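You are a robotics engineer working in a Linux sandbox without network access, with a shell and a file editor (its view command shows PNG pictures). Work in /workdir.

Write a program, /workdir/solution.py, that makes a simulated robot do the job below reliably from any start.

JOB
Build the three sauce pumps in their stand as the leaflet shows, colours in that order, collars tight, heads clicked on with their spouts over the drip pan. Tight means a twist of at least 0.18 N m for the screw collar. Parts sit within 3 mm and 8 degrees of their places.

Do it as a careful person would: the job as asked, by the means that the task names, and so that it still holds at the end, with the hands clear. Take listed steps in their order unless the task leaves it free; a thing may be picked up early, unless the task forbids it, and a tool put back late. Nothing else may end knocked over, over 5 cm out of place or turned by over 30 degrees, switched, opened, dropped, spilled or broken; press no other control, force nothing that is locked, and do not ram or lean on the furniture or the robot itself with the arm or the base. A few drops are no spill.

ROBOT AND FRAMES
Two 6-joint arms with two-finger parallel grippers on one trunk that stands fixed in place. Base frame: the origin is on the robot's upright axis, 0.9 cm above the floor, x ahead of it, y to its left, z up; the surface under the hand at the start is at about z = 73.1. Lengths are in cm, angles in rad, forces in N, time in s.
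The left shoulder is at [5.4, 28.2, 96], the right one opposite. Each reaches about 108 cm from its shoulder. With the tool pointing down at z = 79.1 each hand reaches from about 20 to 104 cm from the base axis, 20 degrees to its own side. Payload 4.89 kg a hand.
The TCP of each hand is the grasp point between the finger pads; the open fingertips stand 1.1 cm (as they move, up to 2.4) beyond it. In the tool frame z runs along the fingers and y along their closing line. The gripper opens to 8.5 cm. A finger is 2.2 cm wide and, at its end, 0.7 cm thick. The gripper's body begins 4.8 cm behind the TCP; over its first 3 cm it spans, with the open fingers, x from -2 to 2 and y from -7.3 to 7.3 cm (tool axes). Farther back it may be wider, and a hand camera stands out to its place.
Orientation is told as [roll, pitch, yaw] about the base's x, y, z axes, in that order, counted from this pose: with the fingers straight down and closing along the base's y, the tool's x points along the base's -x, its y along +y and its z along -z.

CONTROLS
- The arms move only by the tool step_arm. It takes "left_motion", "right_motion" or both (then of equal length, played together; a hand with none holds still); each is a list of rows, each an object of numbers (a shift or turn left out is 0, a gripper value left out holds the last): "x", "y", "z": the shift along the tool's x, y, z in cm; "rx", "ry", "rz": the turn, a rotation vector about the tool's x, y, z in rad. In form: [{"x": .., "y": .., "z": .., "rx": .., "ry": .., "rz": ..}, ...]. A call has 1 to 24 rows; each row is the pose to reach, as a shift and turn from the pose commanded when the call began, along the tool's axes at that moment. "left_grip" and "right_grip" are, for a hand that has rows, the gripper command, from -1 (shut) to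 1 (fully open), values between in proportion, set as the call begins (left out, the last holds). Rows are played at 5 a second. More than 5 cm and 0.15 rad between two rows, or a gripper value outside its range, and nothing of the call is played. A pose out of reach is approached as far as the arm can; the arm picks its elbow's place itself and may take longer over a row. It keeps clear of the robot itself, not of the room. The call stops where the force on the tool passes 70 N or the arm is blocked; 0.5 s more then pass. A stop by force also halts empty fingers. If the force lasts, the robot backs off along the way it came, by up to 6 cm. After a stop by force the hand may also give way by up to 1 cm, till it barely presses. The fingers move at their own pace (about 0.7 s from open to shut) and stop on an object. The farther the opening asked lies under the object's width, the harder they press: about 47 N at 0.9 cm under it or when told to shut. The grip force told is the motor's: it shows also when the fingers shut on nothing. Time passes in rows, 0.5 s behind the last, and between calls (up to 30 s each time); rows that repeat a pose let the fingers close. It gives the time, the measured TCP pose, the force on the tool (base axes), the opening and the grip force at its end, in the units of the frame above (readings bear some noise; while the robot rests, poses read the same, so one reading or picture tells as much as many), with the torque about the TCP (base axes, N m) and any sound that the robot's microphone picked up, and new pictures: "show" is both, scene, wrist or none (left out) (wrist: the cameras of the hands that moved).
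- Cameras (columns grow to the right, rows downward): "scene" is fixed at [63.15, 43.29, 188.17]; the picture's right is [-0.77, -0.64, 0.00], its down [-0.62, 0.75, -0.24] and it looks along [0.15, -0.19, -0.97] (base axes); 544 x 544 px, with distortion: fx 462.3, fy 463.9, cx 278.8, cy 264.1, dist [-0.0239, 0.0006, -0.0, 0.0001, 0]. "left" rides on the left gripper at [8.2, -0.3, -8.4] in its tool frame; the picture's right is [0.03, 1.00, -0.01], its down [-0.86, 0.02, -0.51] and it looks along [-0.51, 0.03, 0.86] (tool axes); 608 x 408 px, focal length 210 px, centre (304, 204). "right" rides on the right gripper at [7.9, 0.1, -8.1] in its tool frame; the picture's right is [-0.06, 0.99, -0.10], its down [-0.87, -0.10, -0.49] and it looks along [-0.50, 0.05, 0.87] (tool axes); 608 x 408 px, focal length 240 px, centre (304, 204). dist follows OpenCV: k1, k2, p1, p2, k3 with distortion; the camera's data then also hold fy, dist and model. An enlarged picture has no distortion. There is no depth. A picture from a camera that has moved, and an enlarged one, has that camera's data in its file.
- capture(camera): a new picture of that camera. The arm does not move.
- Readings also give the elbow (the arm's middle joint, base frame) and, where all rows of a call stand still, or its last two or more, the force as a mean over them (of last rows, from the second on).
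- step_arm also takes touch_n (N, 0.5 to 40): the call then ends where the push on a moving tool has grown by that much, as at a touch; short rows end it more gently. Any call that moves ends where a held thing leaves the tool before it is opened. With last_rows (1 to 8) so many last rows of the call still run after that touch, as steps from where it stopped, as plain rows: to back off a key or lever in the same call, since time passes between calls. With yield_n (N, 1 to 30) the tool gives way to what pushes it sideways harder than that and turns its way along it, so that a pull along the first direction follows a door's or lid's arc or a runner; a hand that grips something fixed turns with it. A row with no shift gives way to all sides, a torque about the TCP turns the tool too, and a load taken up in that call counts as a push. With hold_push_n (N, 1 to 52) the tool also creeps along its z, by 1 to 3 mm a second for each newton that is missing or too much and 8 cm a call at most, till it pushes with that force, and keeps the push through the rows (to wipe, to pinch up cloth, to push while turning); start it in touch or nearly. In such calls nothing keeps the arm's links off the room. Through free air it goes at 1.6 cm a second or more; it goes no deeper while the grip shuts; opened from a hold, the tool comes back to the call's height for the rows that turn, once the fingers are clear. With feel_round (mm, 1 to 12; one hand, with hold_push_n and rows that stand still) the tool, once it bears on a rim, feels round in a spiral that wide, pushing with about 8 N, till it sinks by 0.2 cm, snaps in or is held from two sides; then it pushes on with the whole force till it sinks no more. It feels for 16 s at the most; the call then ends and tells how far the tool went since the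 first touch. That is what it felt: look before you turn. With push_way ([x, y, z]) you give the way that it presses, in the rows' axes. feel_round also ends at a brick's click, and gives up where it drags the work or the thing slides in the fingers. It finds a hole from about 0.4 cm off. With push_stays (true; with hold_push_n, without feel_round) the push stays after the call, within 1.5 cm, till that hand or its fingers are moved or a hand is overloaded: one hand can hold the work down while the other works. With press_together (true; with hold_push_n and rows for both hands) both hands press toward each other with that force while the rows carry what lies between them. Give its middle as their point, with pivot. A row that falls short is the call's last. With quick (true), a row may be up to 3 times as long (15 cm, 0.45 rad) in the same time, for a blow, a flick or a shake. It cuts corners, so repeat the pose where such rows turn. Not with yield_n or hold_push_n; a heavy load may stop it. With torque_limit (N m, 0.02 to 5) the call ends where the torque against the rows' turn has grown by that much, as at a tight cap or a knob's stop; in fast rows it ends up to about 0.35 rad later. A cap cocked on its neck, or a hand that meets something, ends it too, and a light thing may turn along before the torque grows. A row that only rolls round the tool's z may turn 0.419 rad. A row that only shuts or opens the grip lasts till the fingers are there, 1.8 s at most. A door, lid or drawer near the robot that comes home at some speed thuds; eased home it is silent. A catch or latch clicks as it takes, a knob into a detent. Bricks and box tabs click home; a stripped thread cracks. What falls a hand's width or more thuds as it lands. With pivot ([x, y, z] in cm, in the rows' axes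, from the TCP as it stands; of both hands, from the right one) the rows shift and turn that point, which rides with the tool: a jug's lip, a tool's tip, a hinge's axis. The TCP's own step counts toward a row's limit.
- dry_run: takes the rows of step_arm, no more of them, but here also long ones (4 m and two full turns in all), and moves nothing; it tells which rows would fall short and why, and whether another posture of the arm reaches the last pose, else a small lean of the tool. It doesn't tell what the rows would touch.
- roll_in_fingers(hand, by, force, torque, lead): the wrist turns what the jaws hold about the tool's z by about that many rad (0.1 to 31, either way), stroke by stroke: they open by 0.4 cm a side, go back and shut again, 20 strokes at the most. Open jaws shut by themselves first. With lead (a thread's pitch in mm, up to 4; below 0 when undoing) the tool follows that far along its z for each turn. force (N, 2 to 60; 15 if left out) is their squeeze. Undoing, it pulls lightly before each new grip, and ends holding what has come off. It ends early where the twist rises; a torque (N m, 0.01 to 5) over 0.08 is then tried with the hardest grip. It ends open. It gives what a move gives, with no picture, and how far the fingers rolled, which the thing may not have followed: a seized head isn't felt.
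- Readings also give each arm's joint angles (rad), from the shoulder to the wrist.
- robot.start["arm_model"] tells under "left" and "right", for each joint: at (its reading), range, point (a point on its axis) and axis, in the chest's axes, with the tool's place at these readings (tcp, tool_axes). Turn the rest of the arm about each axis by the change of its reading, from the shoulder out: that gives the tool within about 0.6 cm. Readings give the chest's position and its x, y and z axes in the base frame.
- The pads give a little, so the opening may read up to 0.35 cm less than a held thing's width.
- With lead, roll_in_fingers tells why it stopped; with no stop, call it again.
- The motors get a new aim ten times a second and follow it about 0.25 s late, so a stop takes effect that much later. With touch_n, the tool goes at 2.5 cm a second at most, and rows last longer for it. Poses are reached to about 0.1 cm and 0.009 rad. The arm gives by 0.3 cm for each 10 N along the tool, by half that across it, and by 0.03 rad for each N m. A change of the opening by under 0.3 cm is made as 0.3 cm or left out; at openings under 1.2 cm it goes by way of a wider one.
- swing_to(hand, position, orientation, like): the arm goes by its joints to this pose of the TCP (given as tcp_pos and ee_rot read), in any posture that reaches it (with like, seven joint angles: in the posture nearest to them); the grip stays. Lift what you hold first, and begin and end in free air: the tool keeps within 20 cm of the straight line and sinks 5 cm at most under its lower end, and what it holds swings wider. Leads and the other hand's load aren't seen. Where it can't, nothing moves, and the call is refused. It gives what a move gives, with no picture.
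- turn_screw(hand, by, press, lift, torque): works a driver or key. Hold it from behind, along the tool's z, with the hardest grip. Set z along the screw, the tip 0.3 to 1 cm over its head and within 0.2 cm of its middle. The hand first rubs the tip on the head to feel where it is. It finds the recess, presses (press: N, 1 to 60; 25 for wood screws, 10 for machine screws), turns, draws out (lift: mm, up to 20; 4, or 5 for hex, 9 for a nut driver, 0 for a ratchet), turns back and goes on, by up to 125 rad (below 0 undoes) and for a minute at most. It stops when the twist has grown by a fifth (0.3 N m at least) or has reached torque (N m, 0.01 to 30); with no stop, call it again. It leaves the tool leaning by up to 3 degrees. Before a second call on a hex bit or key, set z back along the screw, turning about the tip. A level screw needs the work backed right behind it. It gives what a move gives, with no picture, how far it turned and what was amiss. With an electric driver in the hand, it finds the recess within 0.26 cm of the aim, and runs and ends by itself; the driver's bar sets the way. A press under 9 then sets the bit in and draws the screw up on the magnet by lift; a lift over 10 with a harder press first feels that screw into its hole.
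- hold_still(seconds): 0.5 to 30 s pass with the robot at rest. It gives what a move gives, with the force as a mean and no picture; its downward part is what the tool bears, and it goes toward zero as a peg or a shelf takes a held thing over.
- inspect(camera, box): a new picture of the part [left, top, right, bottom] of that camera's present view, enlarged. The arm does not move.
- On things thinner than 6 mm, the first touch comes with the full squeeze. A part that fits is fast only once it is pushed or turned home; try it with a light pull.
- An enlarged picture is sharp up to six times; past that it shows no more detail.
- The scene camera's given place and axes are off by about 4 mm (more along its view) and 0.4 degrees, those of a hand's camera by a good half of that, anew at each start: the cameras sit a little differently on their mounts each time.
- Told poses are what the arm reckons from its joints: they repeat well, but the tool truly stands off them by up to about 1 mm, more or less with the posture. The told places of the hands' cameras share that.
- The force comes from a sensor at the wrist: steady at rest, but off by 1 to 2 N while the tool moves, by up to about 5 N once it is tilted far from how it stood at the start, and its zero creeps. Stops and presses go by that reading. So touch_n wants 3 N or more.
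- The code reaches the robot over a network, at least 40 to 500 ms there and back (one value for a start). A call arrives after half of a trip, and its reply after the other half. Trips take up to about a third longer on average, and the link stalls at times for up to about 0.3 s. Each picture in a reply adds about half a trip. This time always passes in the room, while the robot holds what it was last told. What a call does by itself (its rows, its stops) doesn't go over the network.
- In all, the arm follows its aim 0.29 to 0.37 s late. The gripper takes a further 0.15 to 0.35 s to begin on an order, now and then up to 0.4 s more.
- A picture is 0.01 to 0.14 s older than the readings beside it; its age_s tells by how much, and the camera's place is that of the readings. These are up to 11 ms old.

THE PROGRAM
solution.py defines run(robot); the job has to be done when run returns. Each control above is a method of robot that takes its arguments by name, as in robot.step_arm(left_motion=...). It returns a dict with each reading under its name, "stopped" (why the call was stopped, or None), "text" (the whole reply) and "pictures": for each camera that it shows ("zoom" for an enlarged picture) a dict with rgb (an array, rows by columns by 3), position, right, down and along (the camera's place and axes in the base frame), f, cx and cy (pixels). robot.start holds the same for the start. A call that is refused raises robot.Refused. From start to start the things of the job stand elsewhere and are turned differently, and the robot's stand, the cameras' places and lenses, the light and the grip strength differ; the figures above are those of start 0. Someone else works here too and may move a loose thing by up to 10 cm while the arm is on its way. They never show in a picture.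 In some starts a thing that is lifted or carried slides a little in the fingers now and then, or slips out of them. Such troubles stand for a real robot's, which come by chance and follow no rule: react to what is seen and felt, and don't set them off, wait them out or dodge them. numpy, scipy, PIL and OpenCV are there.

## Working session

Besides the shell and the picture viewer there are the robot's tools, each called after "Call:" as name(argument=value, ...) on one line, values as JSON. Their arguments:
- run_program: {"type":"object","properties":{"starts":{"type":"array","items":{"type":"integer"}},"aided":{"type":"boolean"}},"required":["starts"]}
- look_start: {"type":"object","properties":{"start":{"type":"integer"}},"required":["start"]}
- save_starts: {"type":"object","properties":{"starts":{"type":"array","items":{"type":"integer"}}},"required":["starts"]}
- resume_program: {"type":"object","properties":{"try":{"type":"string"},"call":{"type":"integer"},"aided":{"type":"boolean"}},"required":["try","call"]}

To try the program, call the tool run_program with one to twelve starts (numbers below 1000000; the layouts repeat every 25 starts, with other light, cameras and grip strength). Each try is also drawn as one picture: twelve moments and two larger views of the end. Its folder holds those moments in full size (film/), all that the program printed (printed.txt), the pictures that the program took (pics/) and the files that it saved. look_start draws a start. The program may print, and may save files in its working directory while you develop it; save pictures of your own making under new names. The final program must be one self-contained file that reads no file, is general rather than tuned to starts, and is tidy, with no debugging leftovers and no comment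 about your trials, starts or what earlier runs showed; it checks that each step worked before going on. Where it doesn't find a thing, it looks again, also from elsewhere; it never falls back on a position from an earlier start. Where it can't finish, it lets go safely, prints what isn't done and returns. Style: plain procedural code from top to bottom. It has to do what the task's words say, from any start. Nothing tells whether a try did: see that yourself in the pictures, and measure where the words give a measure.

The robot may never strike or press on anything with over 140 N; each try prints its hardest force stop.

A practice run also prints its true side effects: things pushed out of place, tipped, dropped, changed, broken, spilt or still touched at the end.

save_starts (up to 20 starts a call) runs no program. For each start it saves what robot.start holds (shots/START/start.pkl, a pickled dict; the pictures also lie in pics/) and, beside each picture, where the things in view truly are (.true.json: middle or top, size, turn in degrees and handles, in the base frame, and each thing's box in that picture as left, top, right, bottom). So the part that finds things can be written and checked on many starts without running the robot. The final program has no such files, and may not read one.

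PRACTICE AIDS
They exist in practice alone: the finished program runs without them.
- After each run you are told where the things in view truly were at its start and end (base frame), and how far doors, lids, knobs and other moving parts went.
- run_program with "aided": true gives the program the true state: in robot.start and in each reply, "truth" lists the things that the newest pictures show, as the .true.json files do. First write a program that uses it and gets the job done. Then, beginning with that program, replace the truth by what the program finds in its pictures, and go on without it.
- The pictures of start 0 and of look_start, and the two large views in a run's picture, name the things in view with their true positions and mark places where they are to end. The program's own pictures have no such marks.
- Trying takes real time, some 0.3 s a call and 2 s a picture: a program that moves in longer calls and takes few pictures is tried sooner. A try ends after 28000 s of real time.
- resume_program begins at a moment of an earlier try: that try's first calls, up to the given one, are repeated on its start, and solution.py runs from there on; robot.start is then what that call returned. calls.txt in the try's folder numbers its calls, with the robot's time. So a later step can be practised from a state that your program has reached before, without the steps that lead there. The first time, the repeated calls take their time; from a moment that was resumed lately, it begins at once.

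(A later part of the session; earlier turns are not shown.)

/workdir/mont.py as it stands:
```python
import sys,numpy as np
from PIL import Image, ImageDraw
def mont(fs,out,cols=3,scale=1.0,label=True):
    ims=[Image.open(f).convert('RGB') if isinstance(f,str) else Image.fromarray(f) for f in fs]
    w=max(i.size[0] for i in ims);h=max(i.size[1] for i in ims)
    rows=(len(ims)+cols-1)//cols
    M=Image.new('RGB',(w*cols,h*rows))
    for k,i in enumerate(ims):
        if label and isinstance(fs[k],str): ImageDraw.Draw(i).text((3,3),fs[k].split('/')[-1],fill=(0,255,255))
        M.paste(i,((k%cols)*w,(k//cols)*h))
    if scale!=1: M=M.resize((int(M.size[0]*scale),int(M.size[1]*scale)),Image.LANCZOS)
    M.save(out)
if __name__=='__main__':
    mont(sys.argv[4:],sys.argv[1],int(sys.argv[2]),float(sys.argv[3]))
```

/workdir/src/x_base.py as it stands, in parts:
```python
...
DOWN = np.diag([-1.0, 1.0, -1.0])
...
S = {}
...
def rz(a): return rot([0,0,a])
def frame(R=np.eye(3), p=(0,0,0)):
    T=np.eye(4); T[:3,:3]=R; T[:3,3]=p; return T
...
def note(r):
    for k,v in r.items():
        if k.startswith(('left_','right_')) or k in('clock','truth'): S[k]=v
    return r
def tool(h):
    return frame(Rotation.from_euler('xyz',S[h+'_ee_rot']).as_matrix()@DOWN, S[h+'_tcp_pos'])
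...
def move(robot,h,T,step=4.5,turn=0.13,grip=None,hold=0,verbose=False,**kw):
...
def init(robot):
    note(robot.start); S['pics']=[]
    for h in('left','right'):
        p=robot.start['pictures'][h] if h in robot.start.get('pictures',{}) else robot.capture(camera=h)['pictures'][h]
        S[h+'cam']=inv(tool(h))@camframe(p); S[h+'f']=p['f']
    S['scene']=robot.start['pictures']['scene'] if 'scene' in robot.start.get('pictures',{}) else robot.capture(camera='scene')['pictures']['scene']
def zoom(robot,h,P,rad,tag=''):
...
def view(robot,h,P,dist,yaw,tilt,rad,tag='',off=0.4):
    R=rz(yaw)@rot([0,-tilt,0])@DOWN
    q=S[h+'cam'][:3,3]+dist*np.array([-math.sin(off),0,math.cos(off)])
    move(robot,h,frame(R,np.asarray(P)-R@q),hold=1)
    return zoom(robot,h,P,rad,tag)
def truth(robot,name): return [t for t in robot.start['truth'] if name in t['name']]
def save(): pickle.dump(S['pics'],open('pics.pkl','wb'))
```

View /workdir/tmp/a.png

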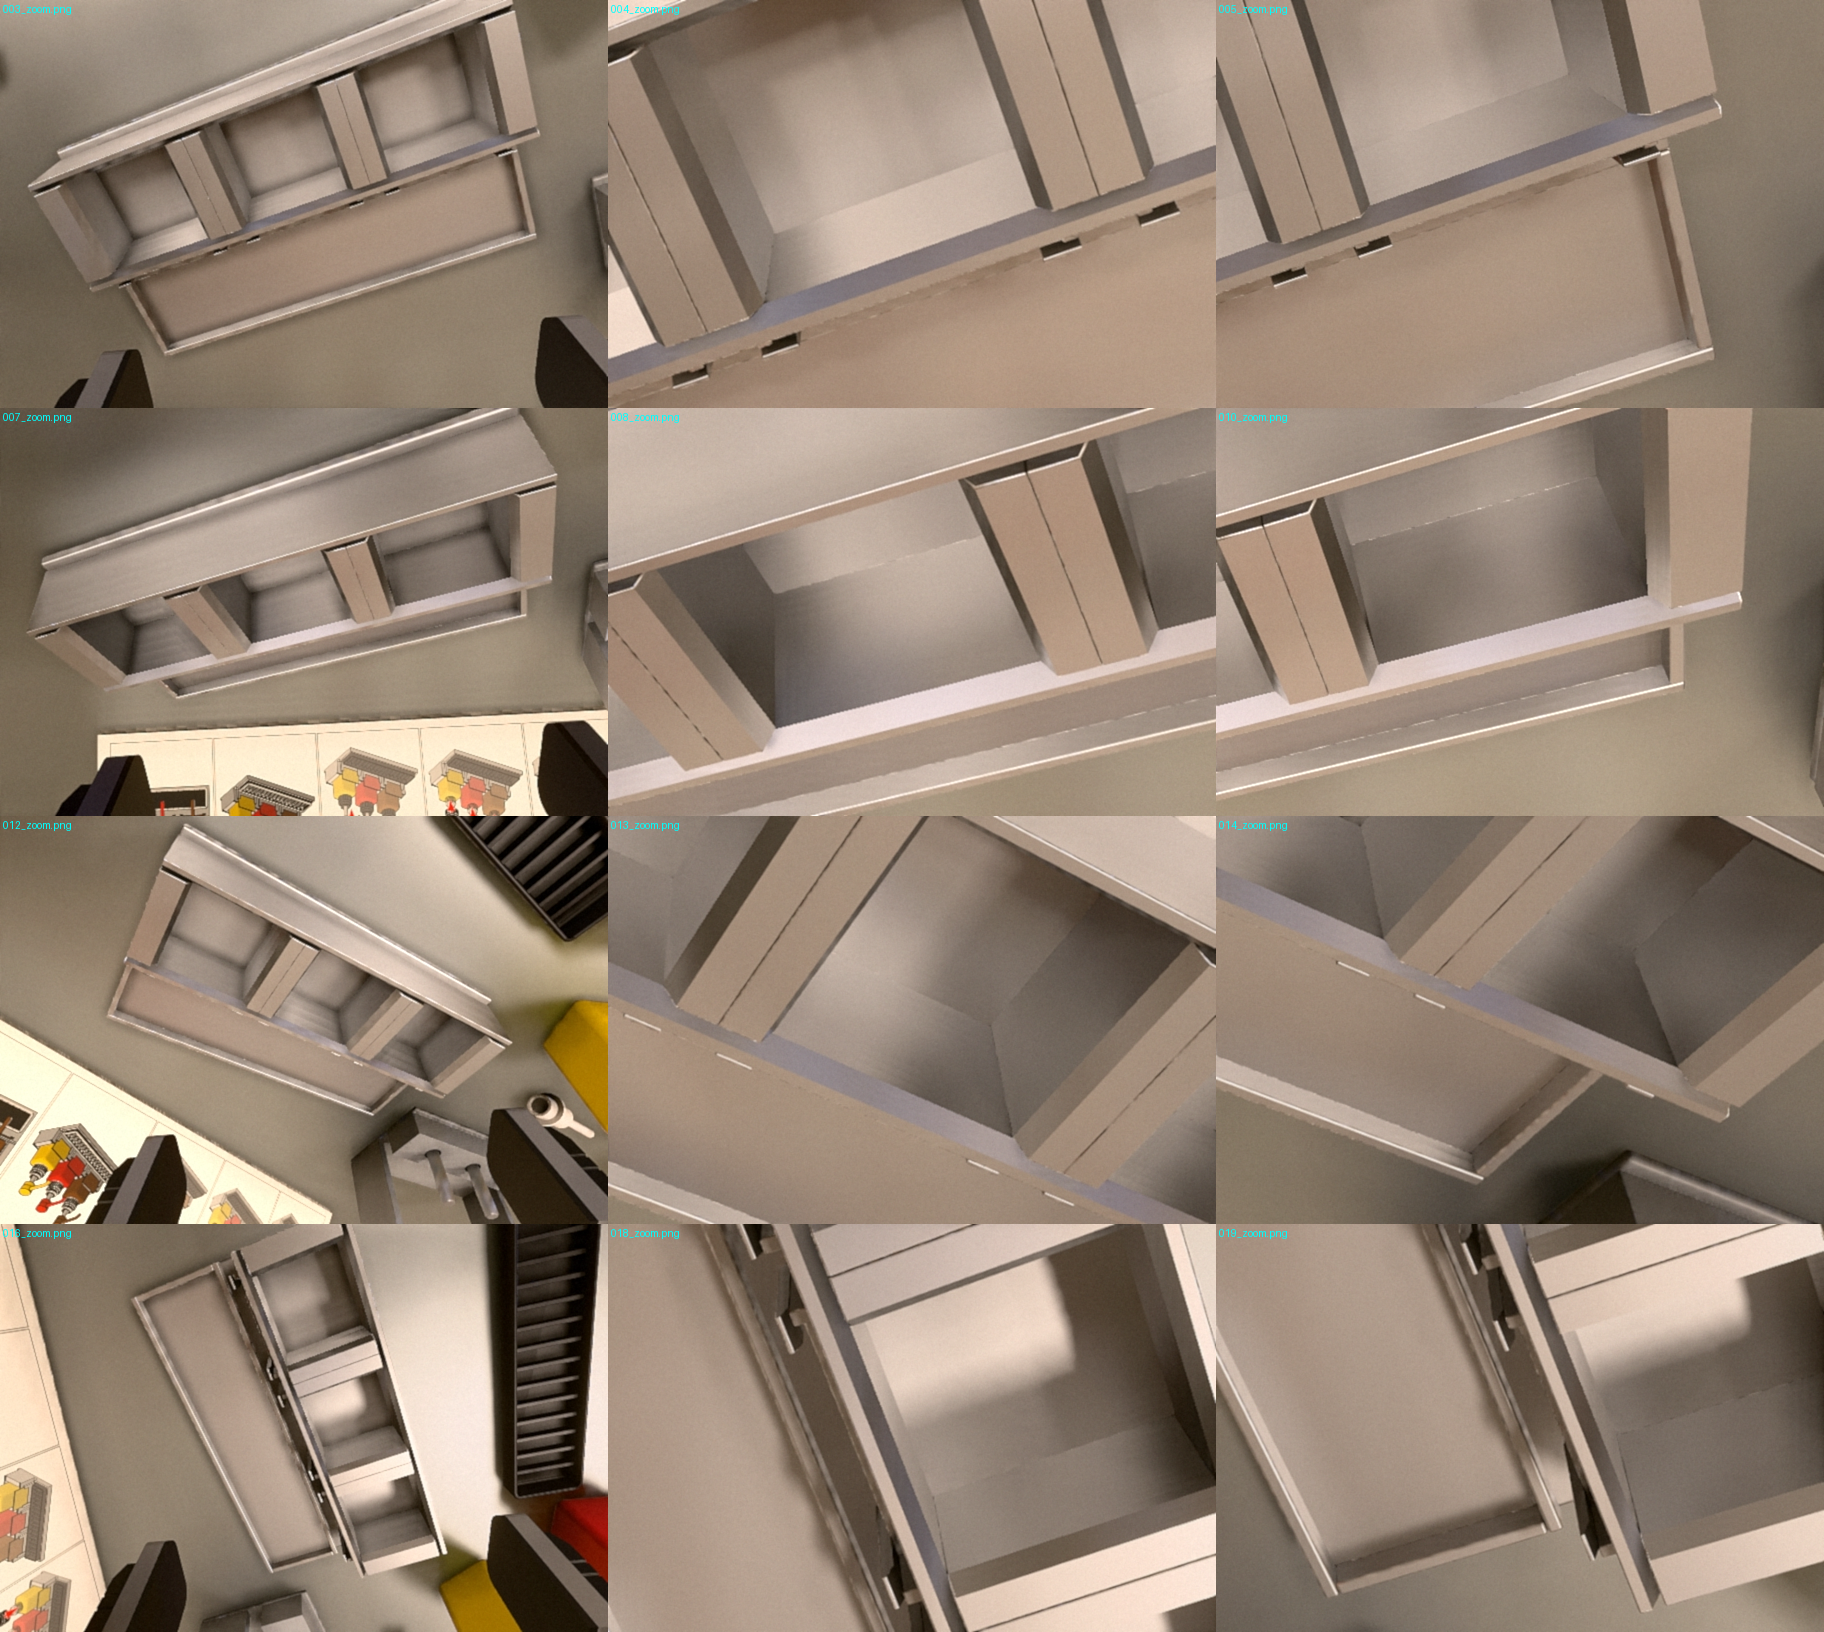

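View /workdir/tmp/b.png

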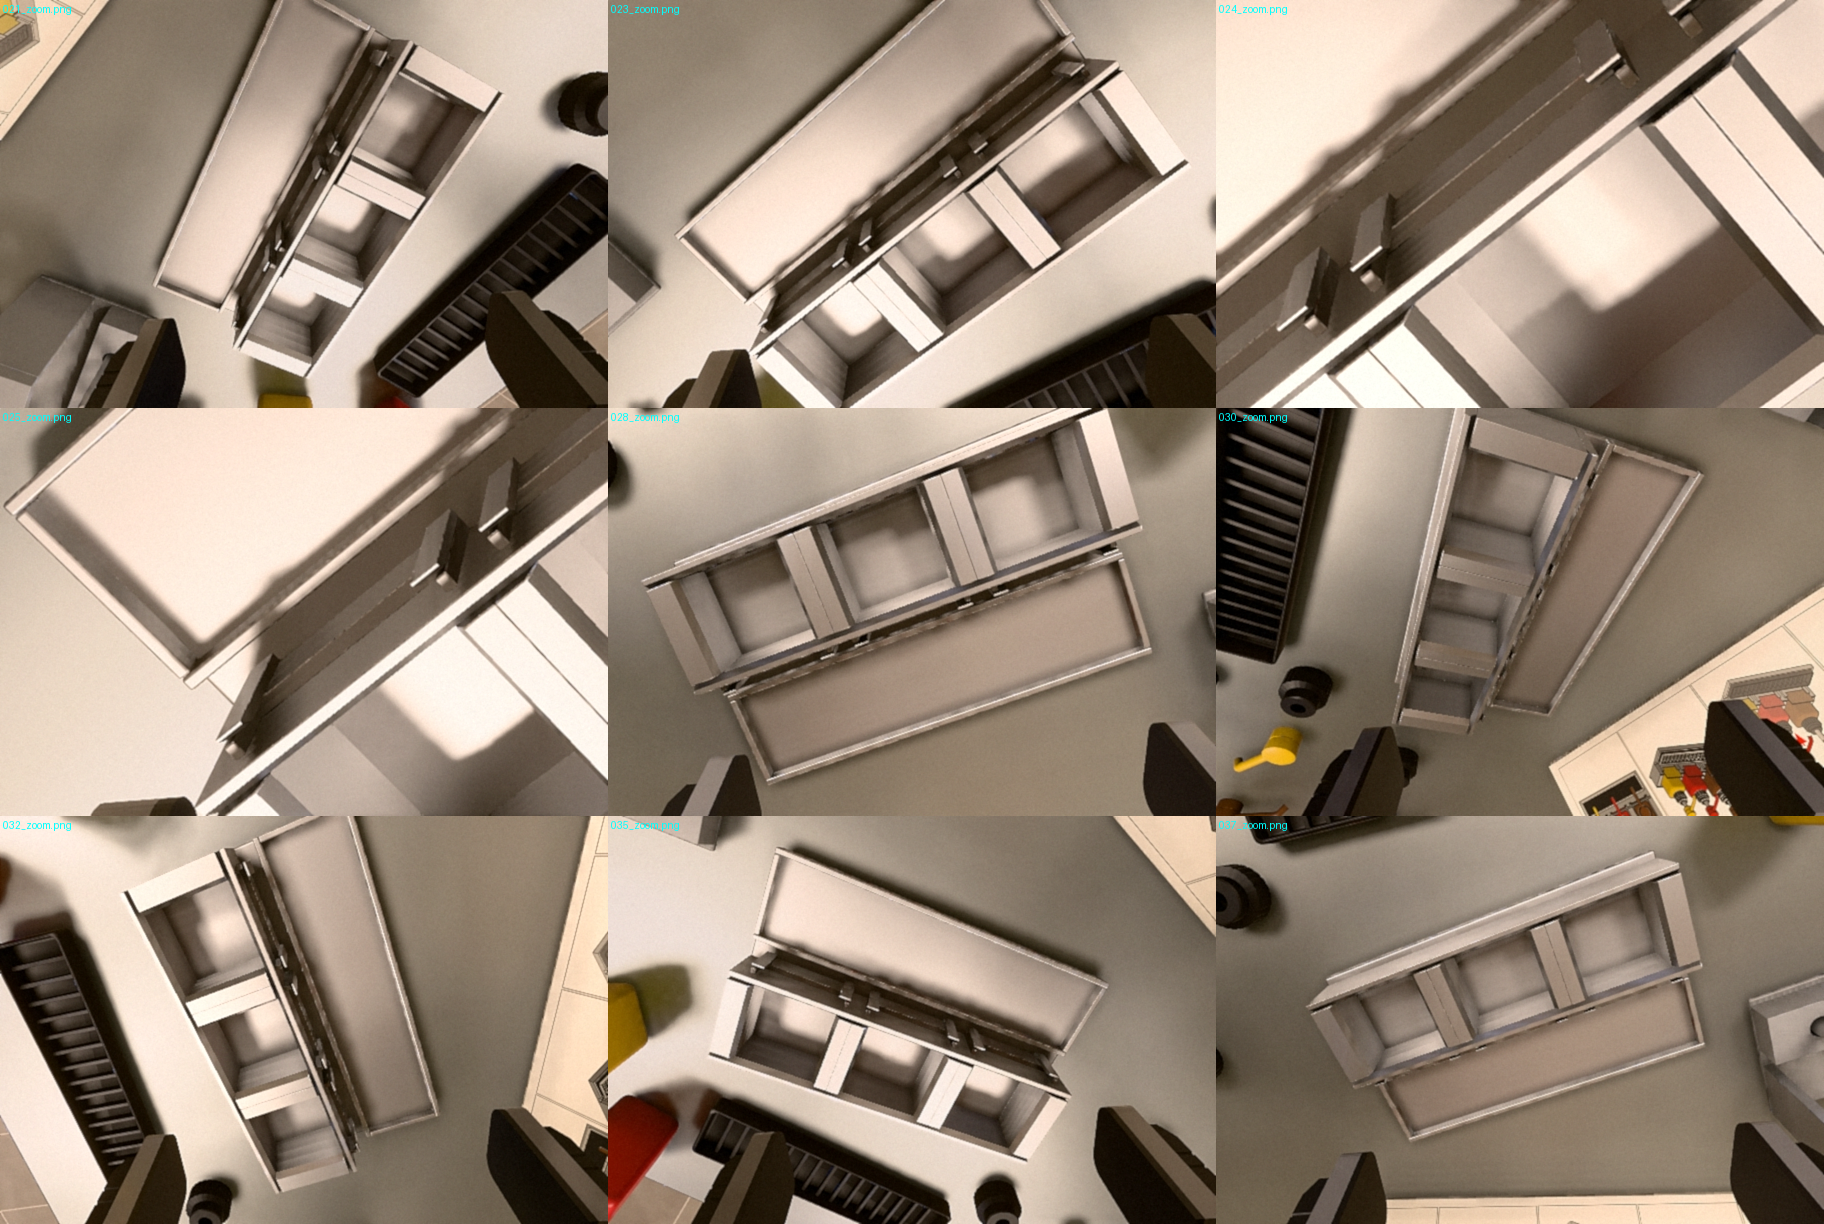

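```bash
cd /workdir; P=runs/003_start4/pics; F=($P/*zoom.png); python3 mont.py tmp/a.png 4 0.8 ${F[@]:21:24};  python3 mont.py tmp/b.png 4 0.8 ${F[@]:45:18}
```

```text
(no output)
```

View /workdir/tmp/a.png

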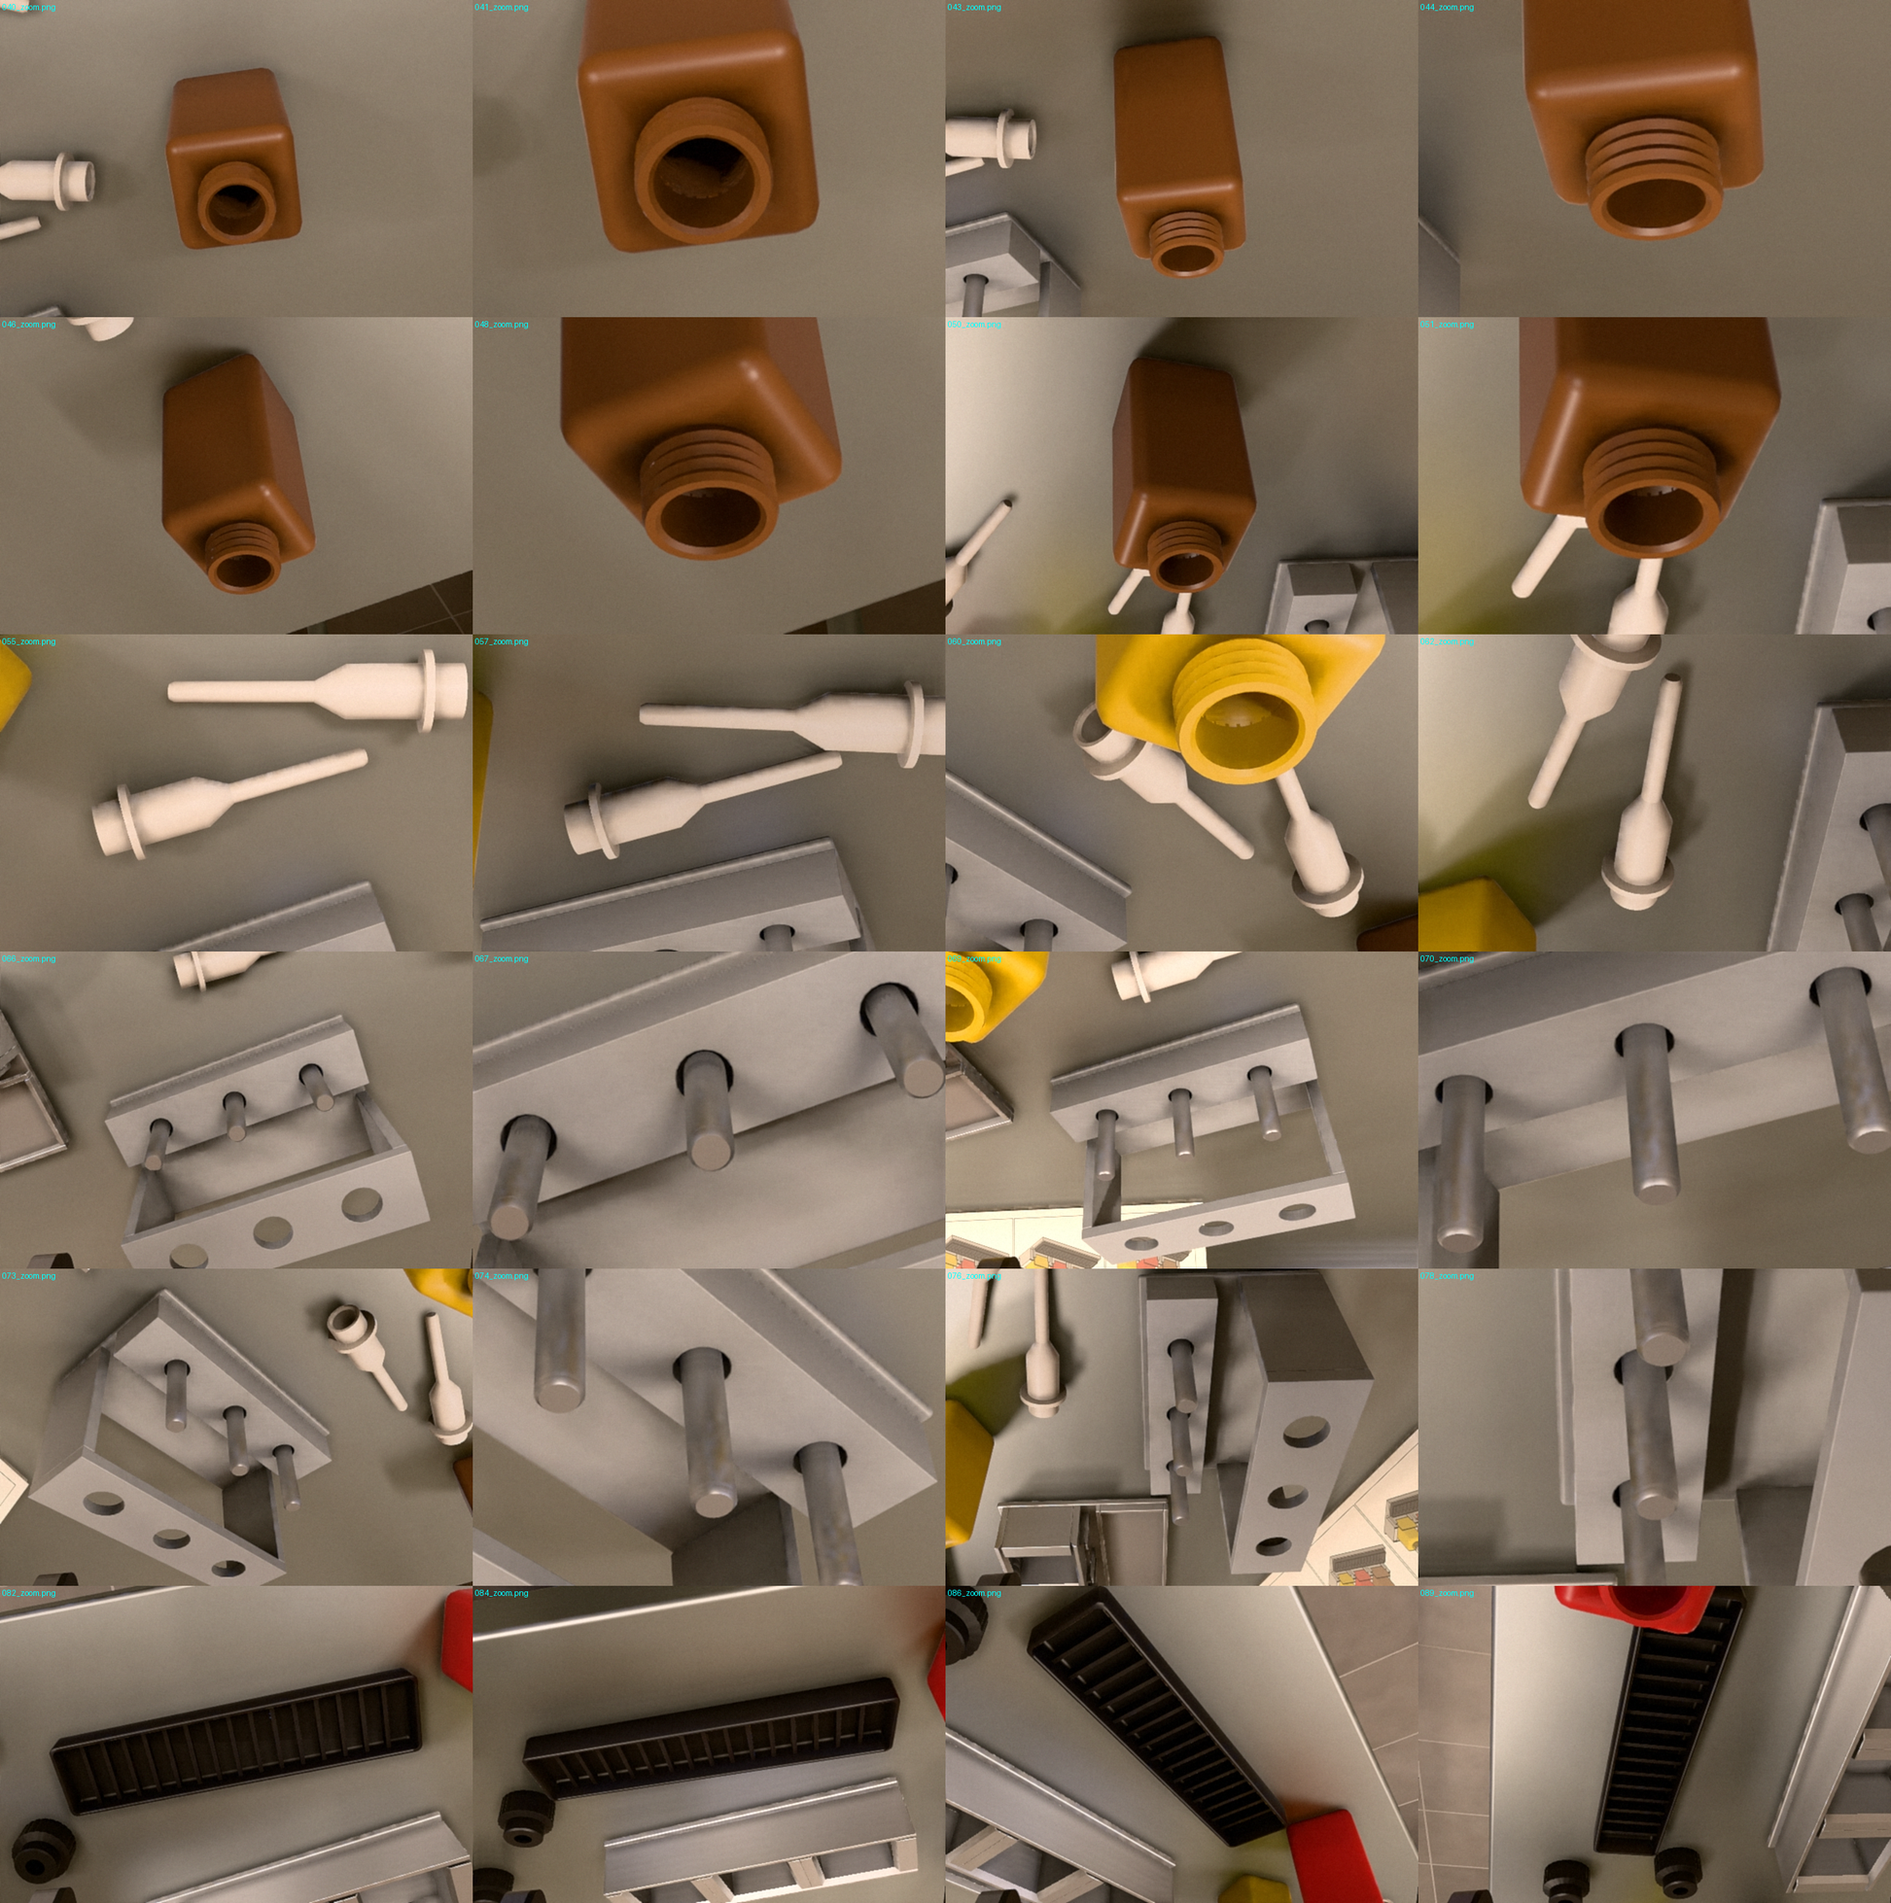

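View /workdir/tmp/b.png

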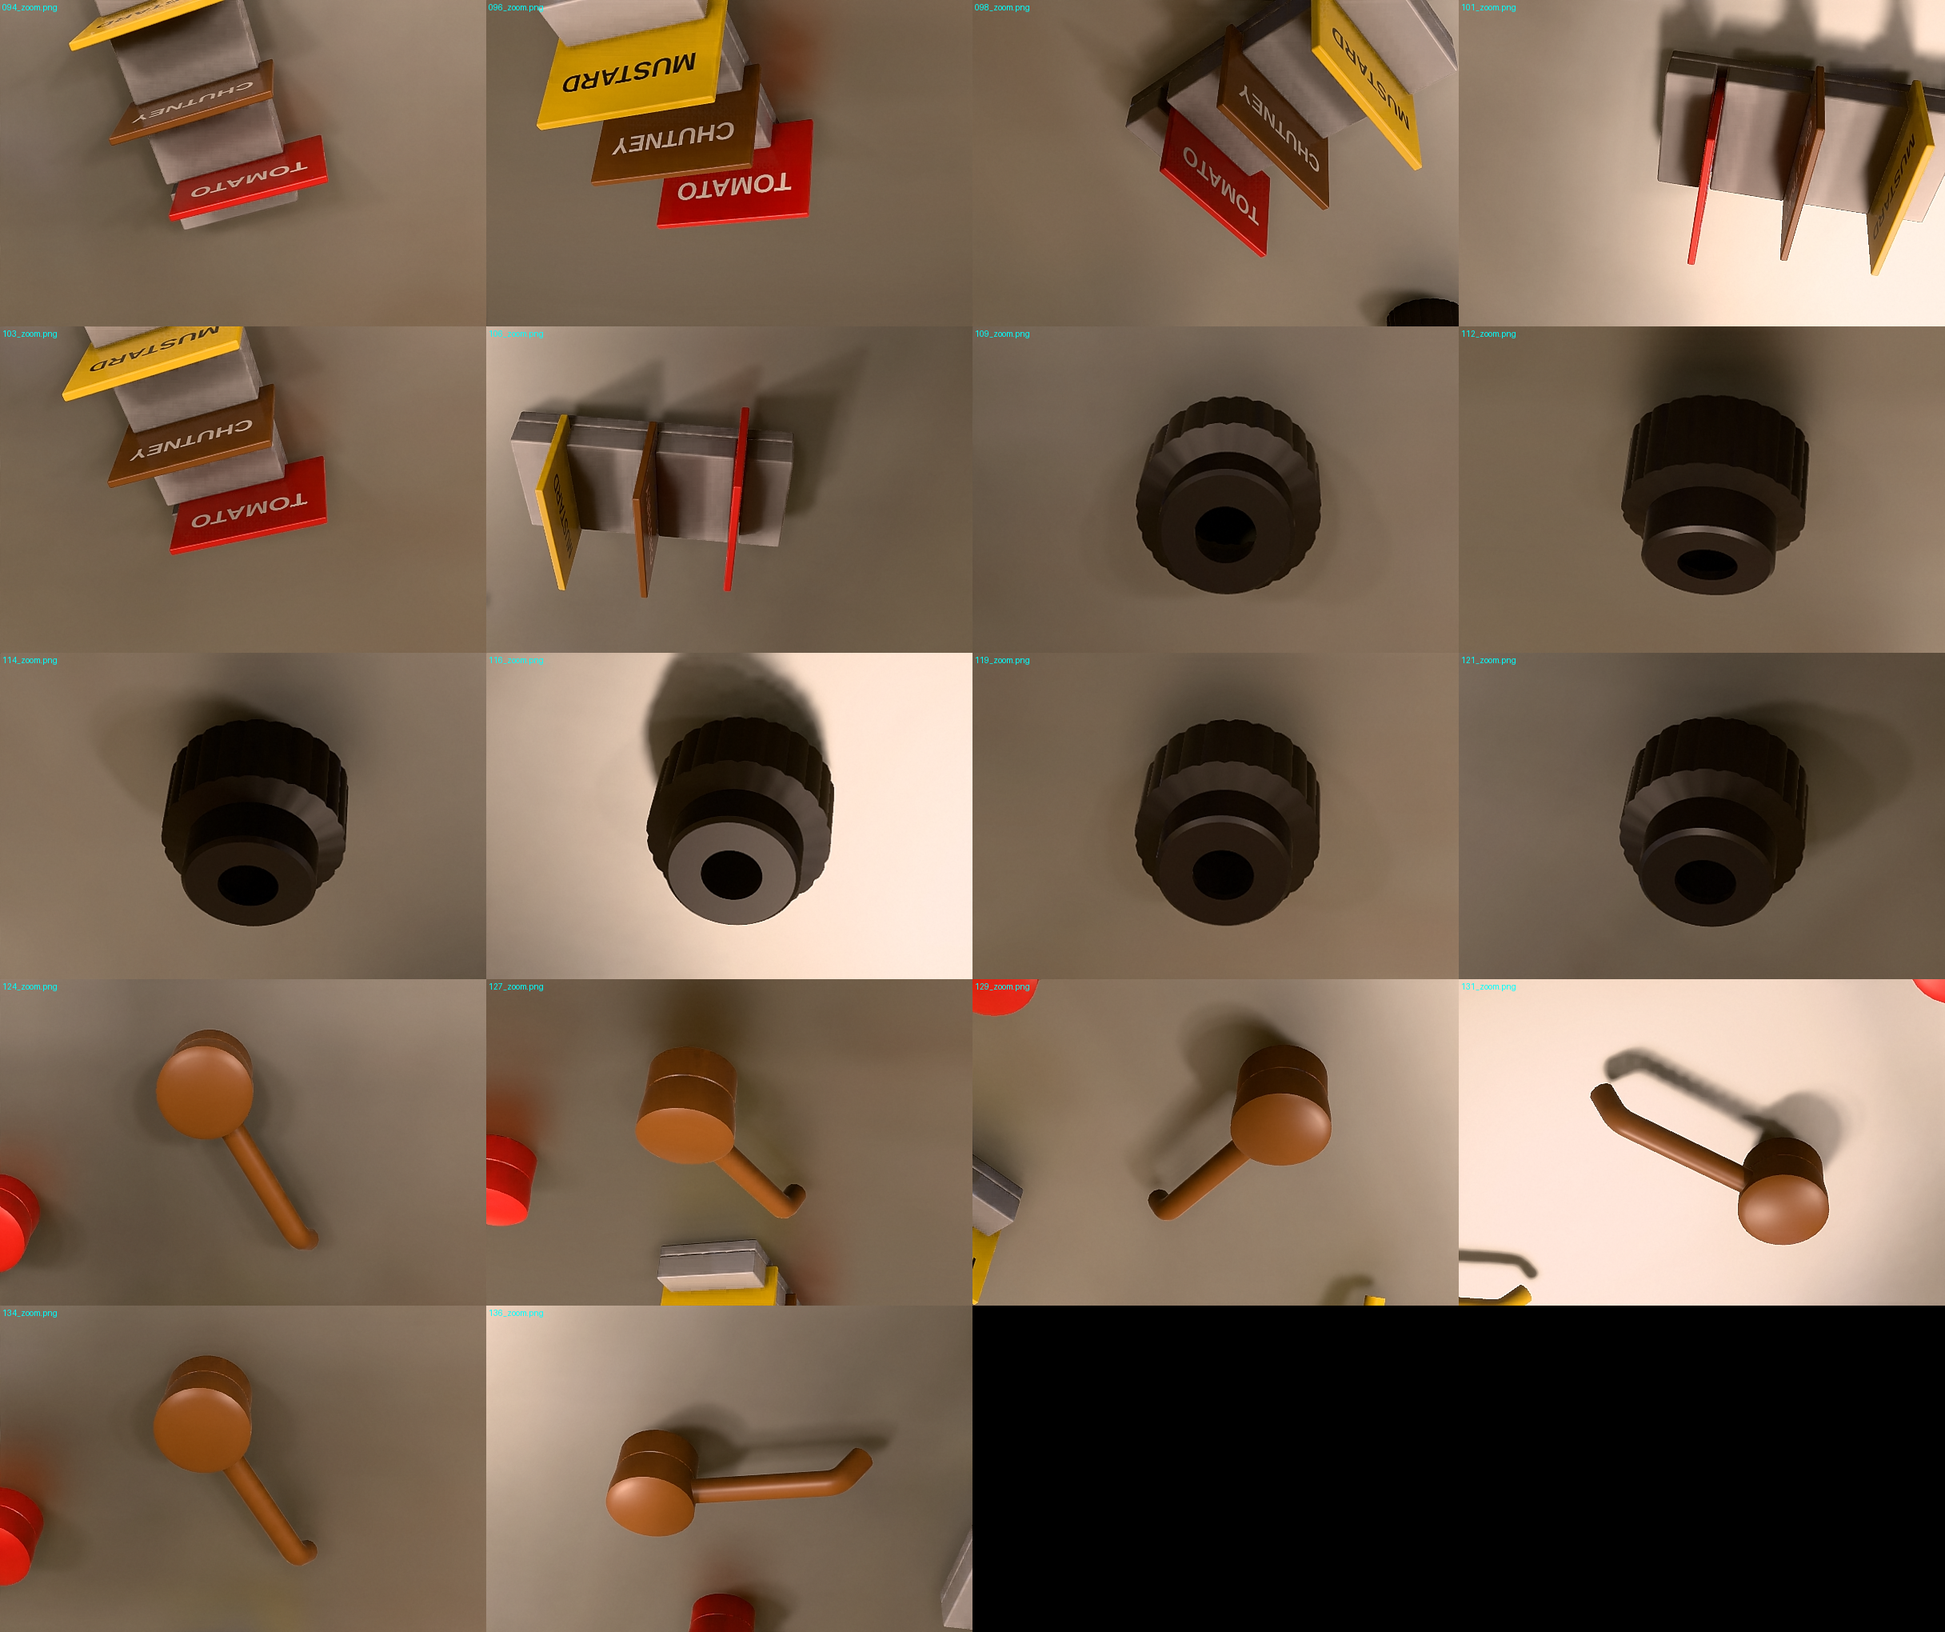

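```bash
cd /workdir; cat > src/x2.py <<'EOF'
def run(robot):
    init(robot)
    h='left'
    t=truth(robot,'stand')[0]; st=np.array(t['centre']); yaw=math.radians(t['yaw']); top=t['foot_top_z'][1]
    P=st+rz(yaw)@[0,3.3,0]; R=rz(yaw)@DOWN
    move(robot,h,frame(R,[P[0],P[1],top+8]),show='wrist')
    move(robot,h,frame(R,[P[0],P[1],top-0.8]),touch_n=6,show='wrist')
    move(robot,h,frame(R,[P[0],P[1],top-0.8]),grip=0,show='wrist',verbose=True)
    r=move(robot,h,frame(R,[P[0],P[1],top+1]),touch_n=25,show='wrist')
    r=note(robot.hold_still(seconds=1)); print(r['text'])
    if S['left_contact_force'][2]>-15:
        move(robot,h,frame(R,[P[0],P[1],top+14]),step=1.5,show='both')
        r=note(robot.hold_still(seconds=1)); print(r['text'])
        move(robot,h,frame(rz(0)@DOWN,[P[0]+4,P[1]-2,top+14]),step=1.5,turn=0.08)
        yaw=-math.pi/2;R=rz(yaw)@DOWN
        P=np.array([88,22.])
        move(robot,h,frame(R,[P[0],P[1],top+14]),step=1.5,turn=0.08,show='both')
        move(robot,h,frame(R,[P[0],P[1],top-1.2]),touch_n=5)
        move(robot,h,tool(h),grip=8.5)
        move(robot,h,frame(R,[P[0],P[1],top+14]))
        st=np.array([84.7,22,st[2]])
        for yaw,tilt in((0,0),(0,0.5),(0,-0.3),(0.8,0.3),(1.57,0),(1.57,0.4),(-0.8,0.3),(-1.57,0)):
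            view(robot,h,st,28,yaw,tilt,11 if abs(math.sin(yaw))<.5 else 14,'stand')
            zoom(robot,h,st+[0,4,1],2.5,'stand_mid'); zoom(robot,h,st+[0,-11,1],3,'stand_end')
    else:
        move(robot,h,tool(h),grip=8.5)
        move(robot,h,frame(R,[P[0],P[1],top+14]))
    save()
EOF
cat src/x_base.py src/x2.py > solution.py
```

```text
(no output)
```

Call:
run_program(starts=[4], aided=true)

```text
start 4: the program ran to its end; ended at 17 s after 7 calls; force stops 0; side effects: none; picture: runs/004_start4/film.png
truly, at the start (base frame, cm): pump stand middle [83.1, 28.3, 76.0], turned 105.0 degrees; pump bottle middle [69.3, 71.6, 78.8], turned -87.0 degrees; pump barrel middle [60.7, 57.8, 74.5], turned -19.0 degrees; pump plunger middle [82.5, 58.6, 77.6], turned 175.0 degrees; name plate middle [88.5, -14.0, 76.1], turned -67.0 degrees; pump bottle middle [61.0, 39.6, 78.8], turned -90.0 degrees; pump barrel middle [71.0, 59.2, 74.5], turned 173.0 degrees; pump plunger middle [83.9, 53.6, 77.6], turned -12.0 degrees; name plate middle [91.1, -11.8, 76.1], turned -68.0 degrees; pump bottle middle [69.2, 45.8, 78.8], turned 38.0 degrees; pump barrel middle [74.7, 56.0, 74.5], turned 11.0 degrees; pump plunger middle [85.3, 48.6, 77.6], turned -148.0 degrees; name plate middle [85.4, -15.2, 76.1], turned -67.0 degrees; drip pan middle [66.6, 24.4, 74.5], turned -83.0 degrees; screw collar middle [84.9, 3.3, 75.1], turned -158.0 degrees; pump head middle [74.0, -15.1, 74.9], turned 125.0 degrees
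truly, at the end (base frame, cm): pump stand middle [83.4, 28.3, 76.0], turned 104.0 degrees; pump bottle middle [69.3, 71.6, 78.8], turned -87.0 degrees; pump barrel middle [60.7, 57.8, 74.5], turned -19.0 degrees; pump plunger middle [82.5, 58.6, 77.6], turned 175.0 degrees; name plate middle [88.5, -14.0, 76.1], turned -67.0 degrees; pump bottle middle [61.0, 39.6, 78.8], turned -90.0 degrees; pump barrel middle [71.0, 59.2, 74.5], turned 173.0 degrees; pump plunger middle [83.9, 53.6, 77.6], turned -12.0 degrees; name plate middle [91.1, -11.8, 76.1], turned -68.0 degrees; pump bottle middle [69.2, 45.8, 78.8], turned 38.0 degrees; pump barrel middle [74.7, 56.0, 74.5], turned 11.0 degrees; pump plunger middle [85.3, 48.6, 77.6], turned -148.0 degrees; name plate middle [85.4, -15.2, 76.1], turned -67.0 degrees; drip pan middle [66.6, 24.4, 74.5], turned -83.0 degrees; screw collar middle [84.9, 3.3, 75.1], turned -158.0 degrees; pump head middle [74.0, -15.1, 74.9], turned 125.0 degrees
22]}
move left t 10.2 pos [79.78, 27.42, 77.77] err [-0.13 -0.03  0.27] [ 0.009 -0.    -0.007] F [-8.9, -0.3, 5.4] M [0.03, -1.5, 0.24] w 6.43 40.0 stopped None
   extra {"left joints allow a turn about the tool's z of": [4.887, -1.222]}
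clock: 10.2
left_tcp_pos: [79.78, 27.42, 77.77]
left_ee_rot: [-0.009, 0.0, 1.84]
left_contact_force: [-8.9, -0.3, 5.4]
left_ft_torque: [0.03, -1.5, 0.24]
left_grip_width: 6.43
left_finger_force: 40.0
left_joint angles: [0.017, 0.841, 0.0, 1.339, 2.189, 1.574, 1.855]
left_elbow: [37.71, 40.81, 124.31]
right_tcp_pos: [60.58, -27.39, 102.54]
right_ee_rot: [0.0, 0.0, 0.0]
right_contact_force: [0.7, 0.2, -0.3]
right_ft_torque: [-0.02, 0.12, 0.0]
right_grip_width: 8.52
right_finger_force: 0.0
right_joint angles: [0.023, 0.173, 0.0, 1.684, 1.859, 1.571, 0.023]
right_elbow: [13.32, -41.09, 137.91]
left joints allow a turn about the tool's z of: [4.887, -1.222]
chest position: [-0.04, 0.01, 96.01]
chest axes: [[1.0, 0.0, 0.0003], [0.0, 1.0, 0.0001], [-0.0003, -0.0001, 1.0]]
move left t 11.6 pos [79.98, 27.46, 78.08] err [ 0.07  0.01 -1.22] [-0.021 -0.002  0.013] F [0.4, -0.3, -24.0] M [-0.04, 0.44, -0.01] w 6.43 39.1 stopped None
   extra {"left joints allow a turn about the tool's z of": [4.887, -1.222]}
clock: 13.2
left_tcp_pos: [80.01, 27.54, 78.25]
left_ee_rot: [0.018, -0.002, 1.82]
left_contact_force: [-0.1, -0.2, -23.7]
left_mean force: [0.11, -0.24, -23.52]
left_ft_torque: [-0.06, 0.36, 0.0]
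left_grip_width: 6.43
left_finger_force: 39.2
left_joint angles: [0.014, 0.845, 0.0, 1.306, 2.135, 1.567, 1.834]
left_elbow: [37.8, 40.92, 124.19]
right_tcp_pos: [60.69, -27.38, 102.49]
right_ee_rot: [0.0, 0.0, 0.0]
right_contact_force: [0.4, 0.0, -0.1]
right_mean force: [0.57, 0.05, -0.12]
right_ft_torque: [0.0, 0.08, 0.01]
right_grip_width: 8.52
right_finger_force: 0.0
right_joint angles: [0.023, 0.173, 0.0, 1.684, 1.859, 1.571, 0.023]
right_elbow: [13.32, -41.09, 137.91]
chest position: [0.05, 0.03, 96.01]
chest axes: [[1.0, 0.0, -0.0006], [0.0, 1.0, -0.0002], [0.0006, 0.0002, 1.0]]
move left t 15.4 pos [80.07, 27.5, 77.94] err [ 0.06 -0.04 -0.31] [ 0.004  0.002 -0.002] F [0.3, 0.0, 0.2] M [0.0, 0.06, 0.02] w 8.52 0.0 stopped None
   extra {"left joints allow a turn about the tool's z of": [4.887, -1.222]}
move left t 16.9 pos [79.72, 27.38, 93.41] err [-0.19 -0.07  1.11] [ 0.01   0.002 -0.   ] F [0.0, 0.2, -0.6] M [-0.03, 0.0, -0.01] w 8.52 0.1 stopped None
   extra {"left joints allow a turn about the tool's z of": [4.887, -1.222]}
```

```bash
cd /workdir; python3 - <<'EOF'
s=open('src/x2.py').read()
s=s.replace("[2]>-15","[2]>-35").replace("touch_n=25","touch_n=35").replace("top-1.2]),touch_n=5","top-1.2]),touch_n=22")
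open('src/x2.py','w').write(s)
EOF
cat src/x_base.py src/x2.py > solution.py
```

```text
(no output)
```

Call:
run_program(starts=[4], aided=true)

```text
start 4: the program ran to its end; ended at 64 s after 44 calls; force stops 0; side effects: none; picture: runs/005_start4/film.png
truly, at the start (base frame, cm): pump stand middle [83.1, 28.3, 76.0], turned 105.0 degrees; pump bottle middle [69.3, 71.6, 78.8], turned -87.0 degrees; pump barrel middle [60.7, 57.8, 74.5], turned -19.0 degrees; pump plunger middle [82.5, 58.6, 77.6], turned 175.0 degrees; name plate middle [88.5, -14.0, 76.1], turned -67.0 degrees; pump bottle middle [61.0, 39.6, 78.8], turned -90.0 degrees; pump barrel middle [71.0, 59.2, 74.5], turned 173.0 degrees; pump plunger middle [83.9, 53.6, 77.6], turned -12.0 degrees; name plate middle [91.1, -11.8, 76.1], turned -68.0 degrees; pump bottle middle [69.2, 45.8, 78.8], turned 38.0 degrees; pump barrel middle [74.7, 56.0, 74.5], turned 11.0 degrees; pump plunger middle [85.3, 48.6, 77.6], turned -148.0 degrees; name plate middle [85.4, -15.2, 76.1], turned -67.0 degrees; drip pan middle [66.6, 24.4, 74.5], turned -83.0 degrees; screw collar middle [84.9, 3.3, 75.1], turned -158.0 degrees; pump head middle [74.0, -15.1, 74.9], turned 125.0 degrees
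truly, at the end (base frame, cm): pump stand middle [84.6, 22.1, 76.0], turned -90.0 degrees; pump bottle middle [69.3, 71.6, 78.8], turned -87.0 degrees; pump barrel middle [60.7, 57.8, 74.5], turned -19.0 degrees; pump plunger middle [82.5, 58.6, 77.6], turned 175.0 degrees; name plate middle [88.5, -14.0, 76.1], turned -67.0 degrees; pump bottle middle [61.0, 39.6, 78.8], turned -90.0 degrees; pump barrel middle [71.0, 59.2, 74.5], turned 173.0 degrees; pump plunger middle [83.9, 53.6, 77.6], turned -12.0 degrees; name plate middle [91.1, -11.8, 76.1], turned -68.0 degrees; pump bottle middle [69.2, 45.8, 78.8], turned 38.0 degrees; pump barrel middle [74.7, 56.0, 74.5], turned 11.0 degrees; pump plunger middle [85.3, 48.6, 77.6], turned -148.0 degrees; name plate middle [85.4, -15.2, 76.1], turned -67.0 degrees; drip pan middle [66.6, 24.4, 74.5], turned -83.0 degrees; screw collar middle [84.9, 3.3, 75.1], turned -158.0 degrees; pump head middle [74.0, -15.1, 74.9], turned 125.0 degrees
 the tool's z of": [1.571, -4.538]}
move left t 38.9 pos [87.94, 22.04, 77.79] err [-0.01 -0.01 -0.02] [-0.012  0.002  0.007] F [0.0, 0.3, 0.4] M [-0.03, 0.0, 0.01] w 8.52 0.1 stopped None
   extra {"left joints allow a turn about the tool's z of": [1.571, -4.538]}
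move left t 40.4 pos [87.98, 21.99, 91.57] err [-0.02 -0.01 -0.73] [ 0.005 -0.002  0.   ] F [0.1, -0.1, -0.8] M [0.03, 0.02, 0.0] w 8.52 0.1 stopped None
   extra {"left joints allow a turn about the tool's z of": [1.571, -4.538]}
move left t 43.9 pos [81.6, 22.51, 93.85] err [ 0.08 -0.05  0.1 ] [ 0.001 -0.003 -0.002] F [0.6, 0.0, -0.4] M [0.02, 0.09, 0.01] w 8.52 0.1 stopped None
   extra {"left joints allow a turn about the tool's z of": [3.142, -2.967]}
move left t 45.8 pos [73.38, 22.67, 90.08] err [-0.02  0.11  0.03] [ 0.001  0.003 -0.002] F [-0.2, 0.1, -0.7] M [0.01, -0.07, -0.01] w 8.52 0.1 stopped None
   extra {"left joints allow a turn about the tool's z of": [3.142, -2.967]}
move left t 48.2 pos [86.3, 22.47, 93.68] err [-0.6  -0.09 -0.22] [-0.004 -0.038 -0.   ] F [0.7, -0.4, 0.0] M [0.06, 0.08, 0.01] w 8.52 0.0 stopped None
   extra {'left hand out of reach, approached as far as the arm can': 'row 7 (row 7: joint 3 at its end (1 is at the shoulder); short by 0.6 cm and 0.035 rad)', "left joints allow a turn about the tool's z of": [2.967, -2.967]}
move left t 51.0 pos [78.5, 16.5, 92.11] err [-0.02  0.05  0.09] [0.004 0.005 0.001] F [1.2, 1.0, -0.6] M [-0.09, 0.14, 0.01] w 8.52 0.0 stopped None
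   extra {"left joints allow a turn about the tool's z of": [4.014, -1.92]}
move left t 53.6 pos [84.1, 18.79, 93.67] err [-0.04 -0.03 -0.08] [-0.005 -0.007 -0.004] F [-0.1, -0.3, -0.1] M [0.05, -0.03, 0.02] w 8.52 0.0 stopped None
   extra {"left joints allow a turn about the tool's z of": [4.712, -1.222]}
move left t 55.6 pos [84.15, 12.12, 91.11] err [ 0.02 -0.04  0.  ] [ 0.005 -0.002  0.001] F [2.5, 1.5, -0.8] M [-0.13, 0.31, 0.17] w 8.52 0.0 stopped None
   extra {"left joints allow a turn about the tool's z of": [4.887, -1.047]}
move left t 60.7 pos [79.29, 28.41, 92.05] err [-0.04  0.08  0.03] [ 0.002 -0.005 -0.006] F [-0.7, -1.0, -0.3] M [0.14, -0.11, 0.05] w 8.52 0.0 stopped None
   extra {"left joints allow a turn about the tool's z of": [2.094, -3.84]}
move left t 63.2 pos [85.25, 25.14, 93.69] err [-0.01 -0.04 -0.06] [ 0.007 -0.002  0.008] F [-0.2, 0.1, -0.2] M [-0.01, -0.02, 0.01] w 8.52 0.1 stopped None
   extra {"left joints allow a turn about the tool's z of": [1.396, -4.538]}
```

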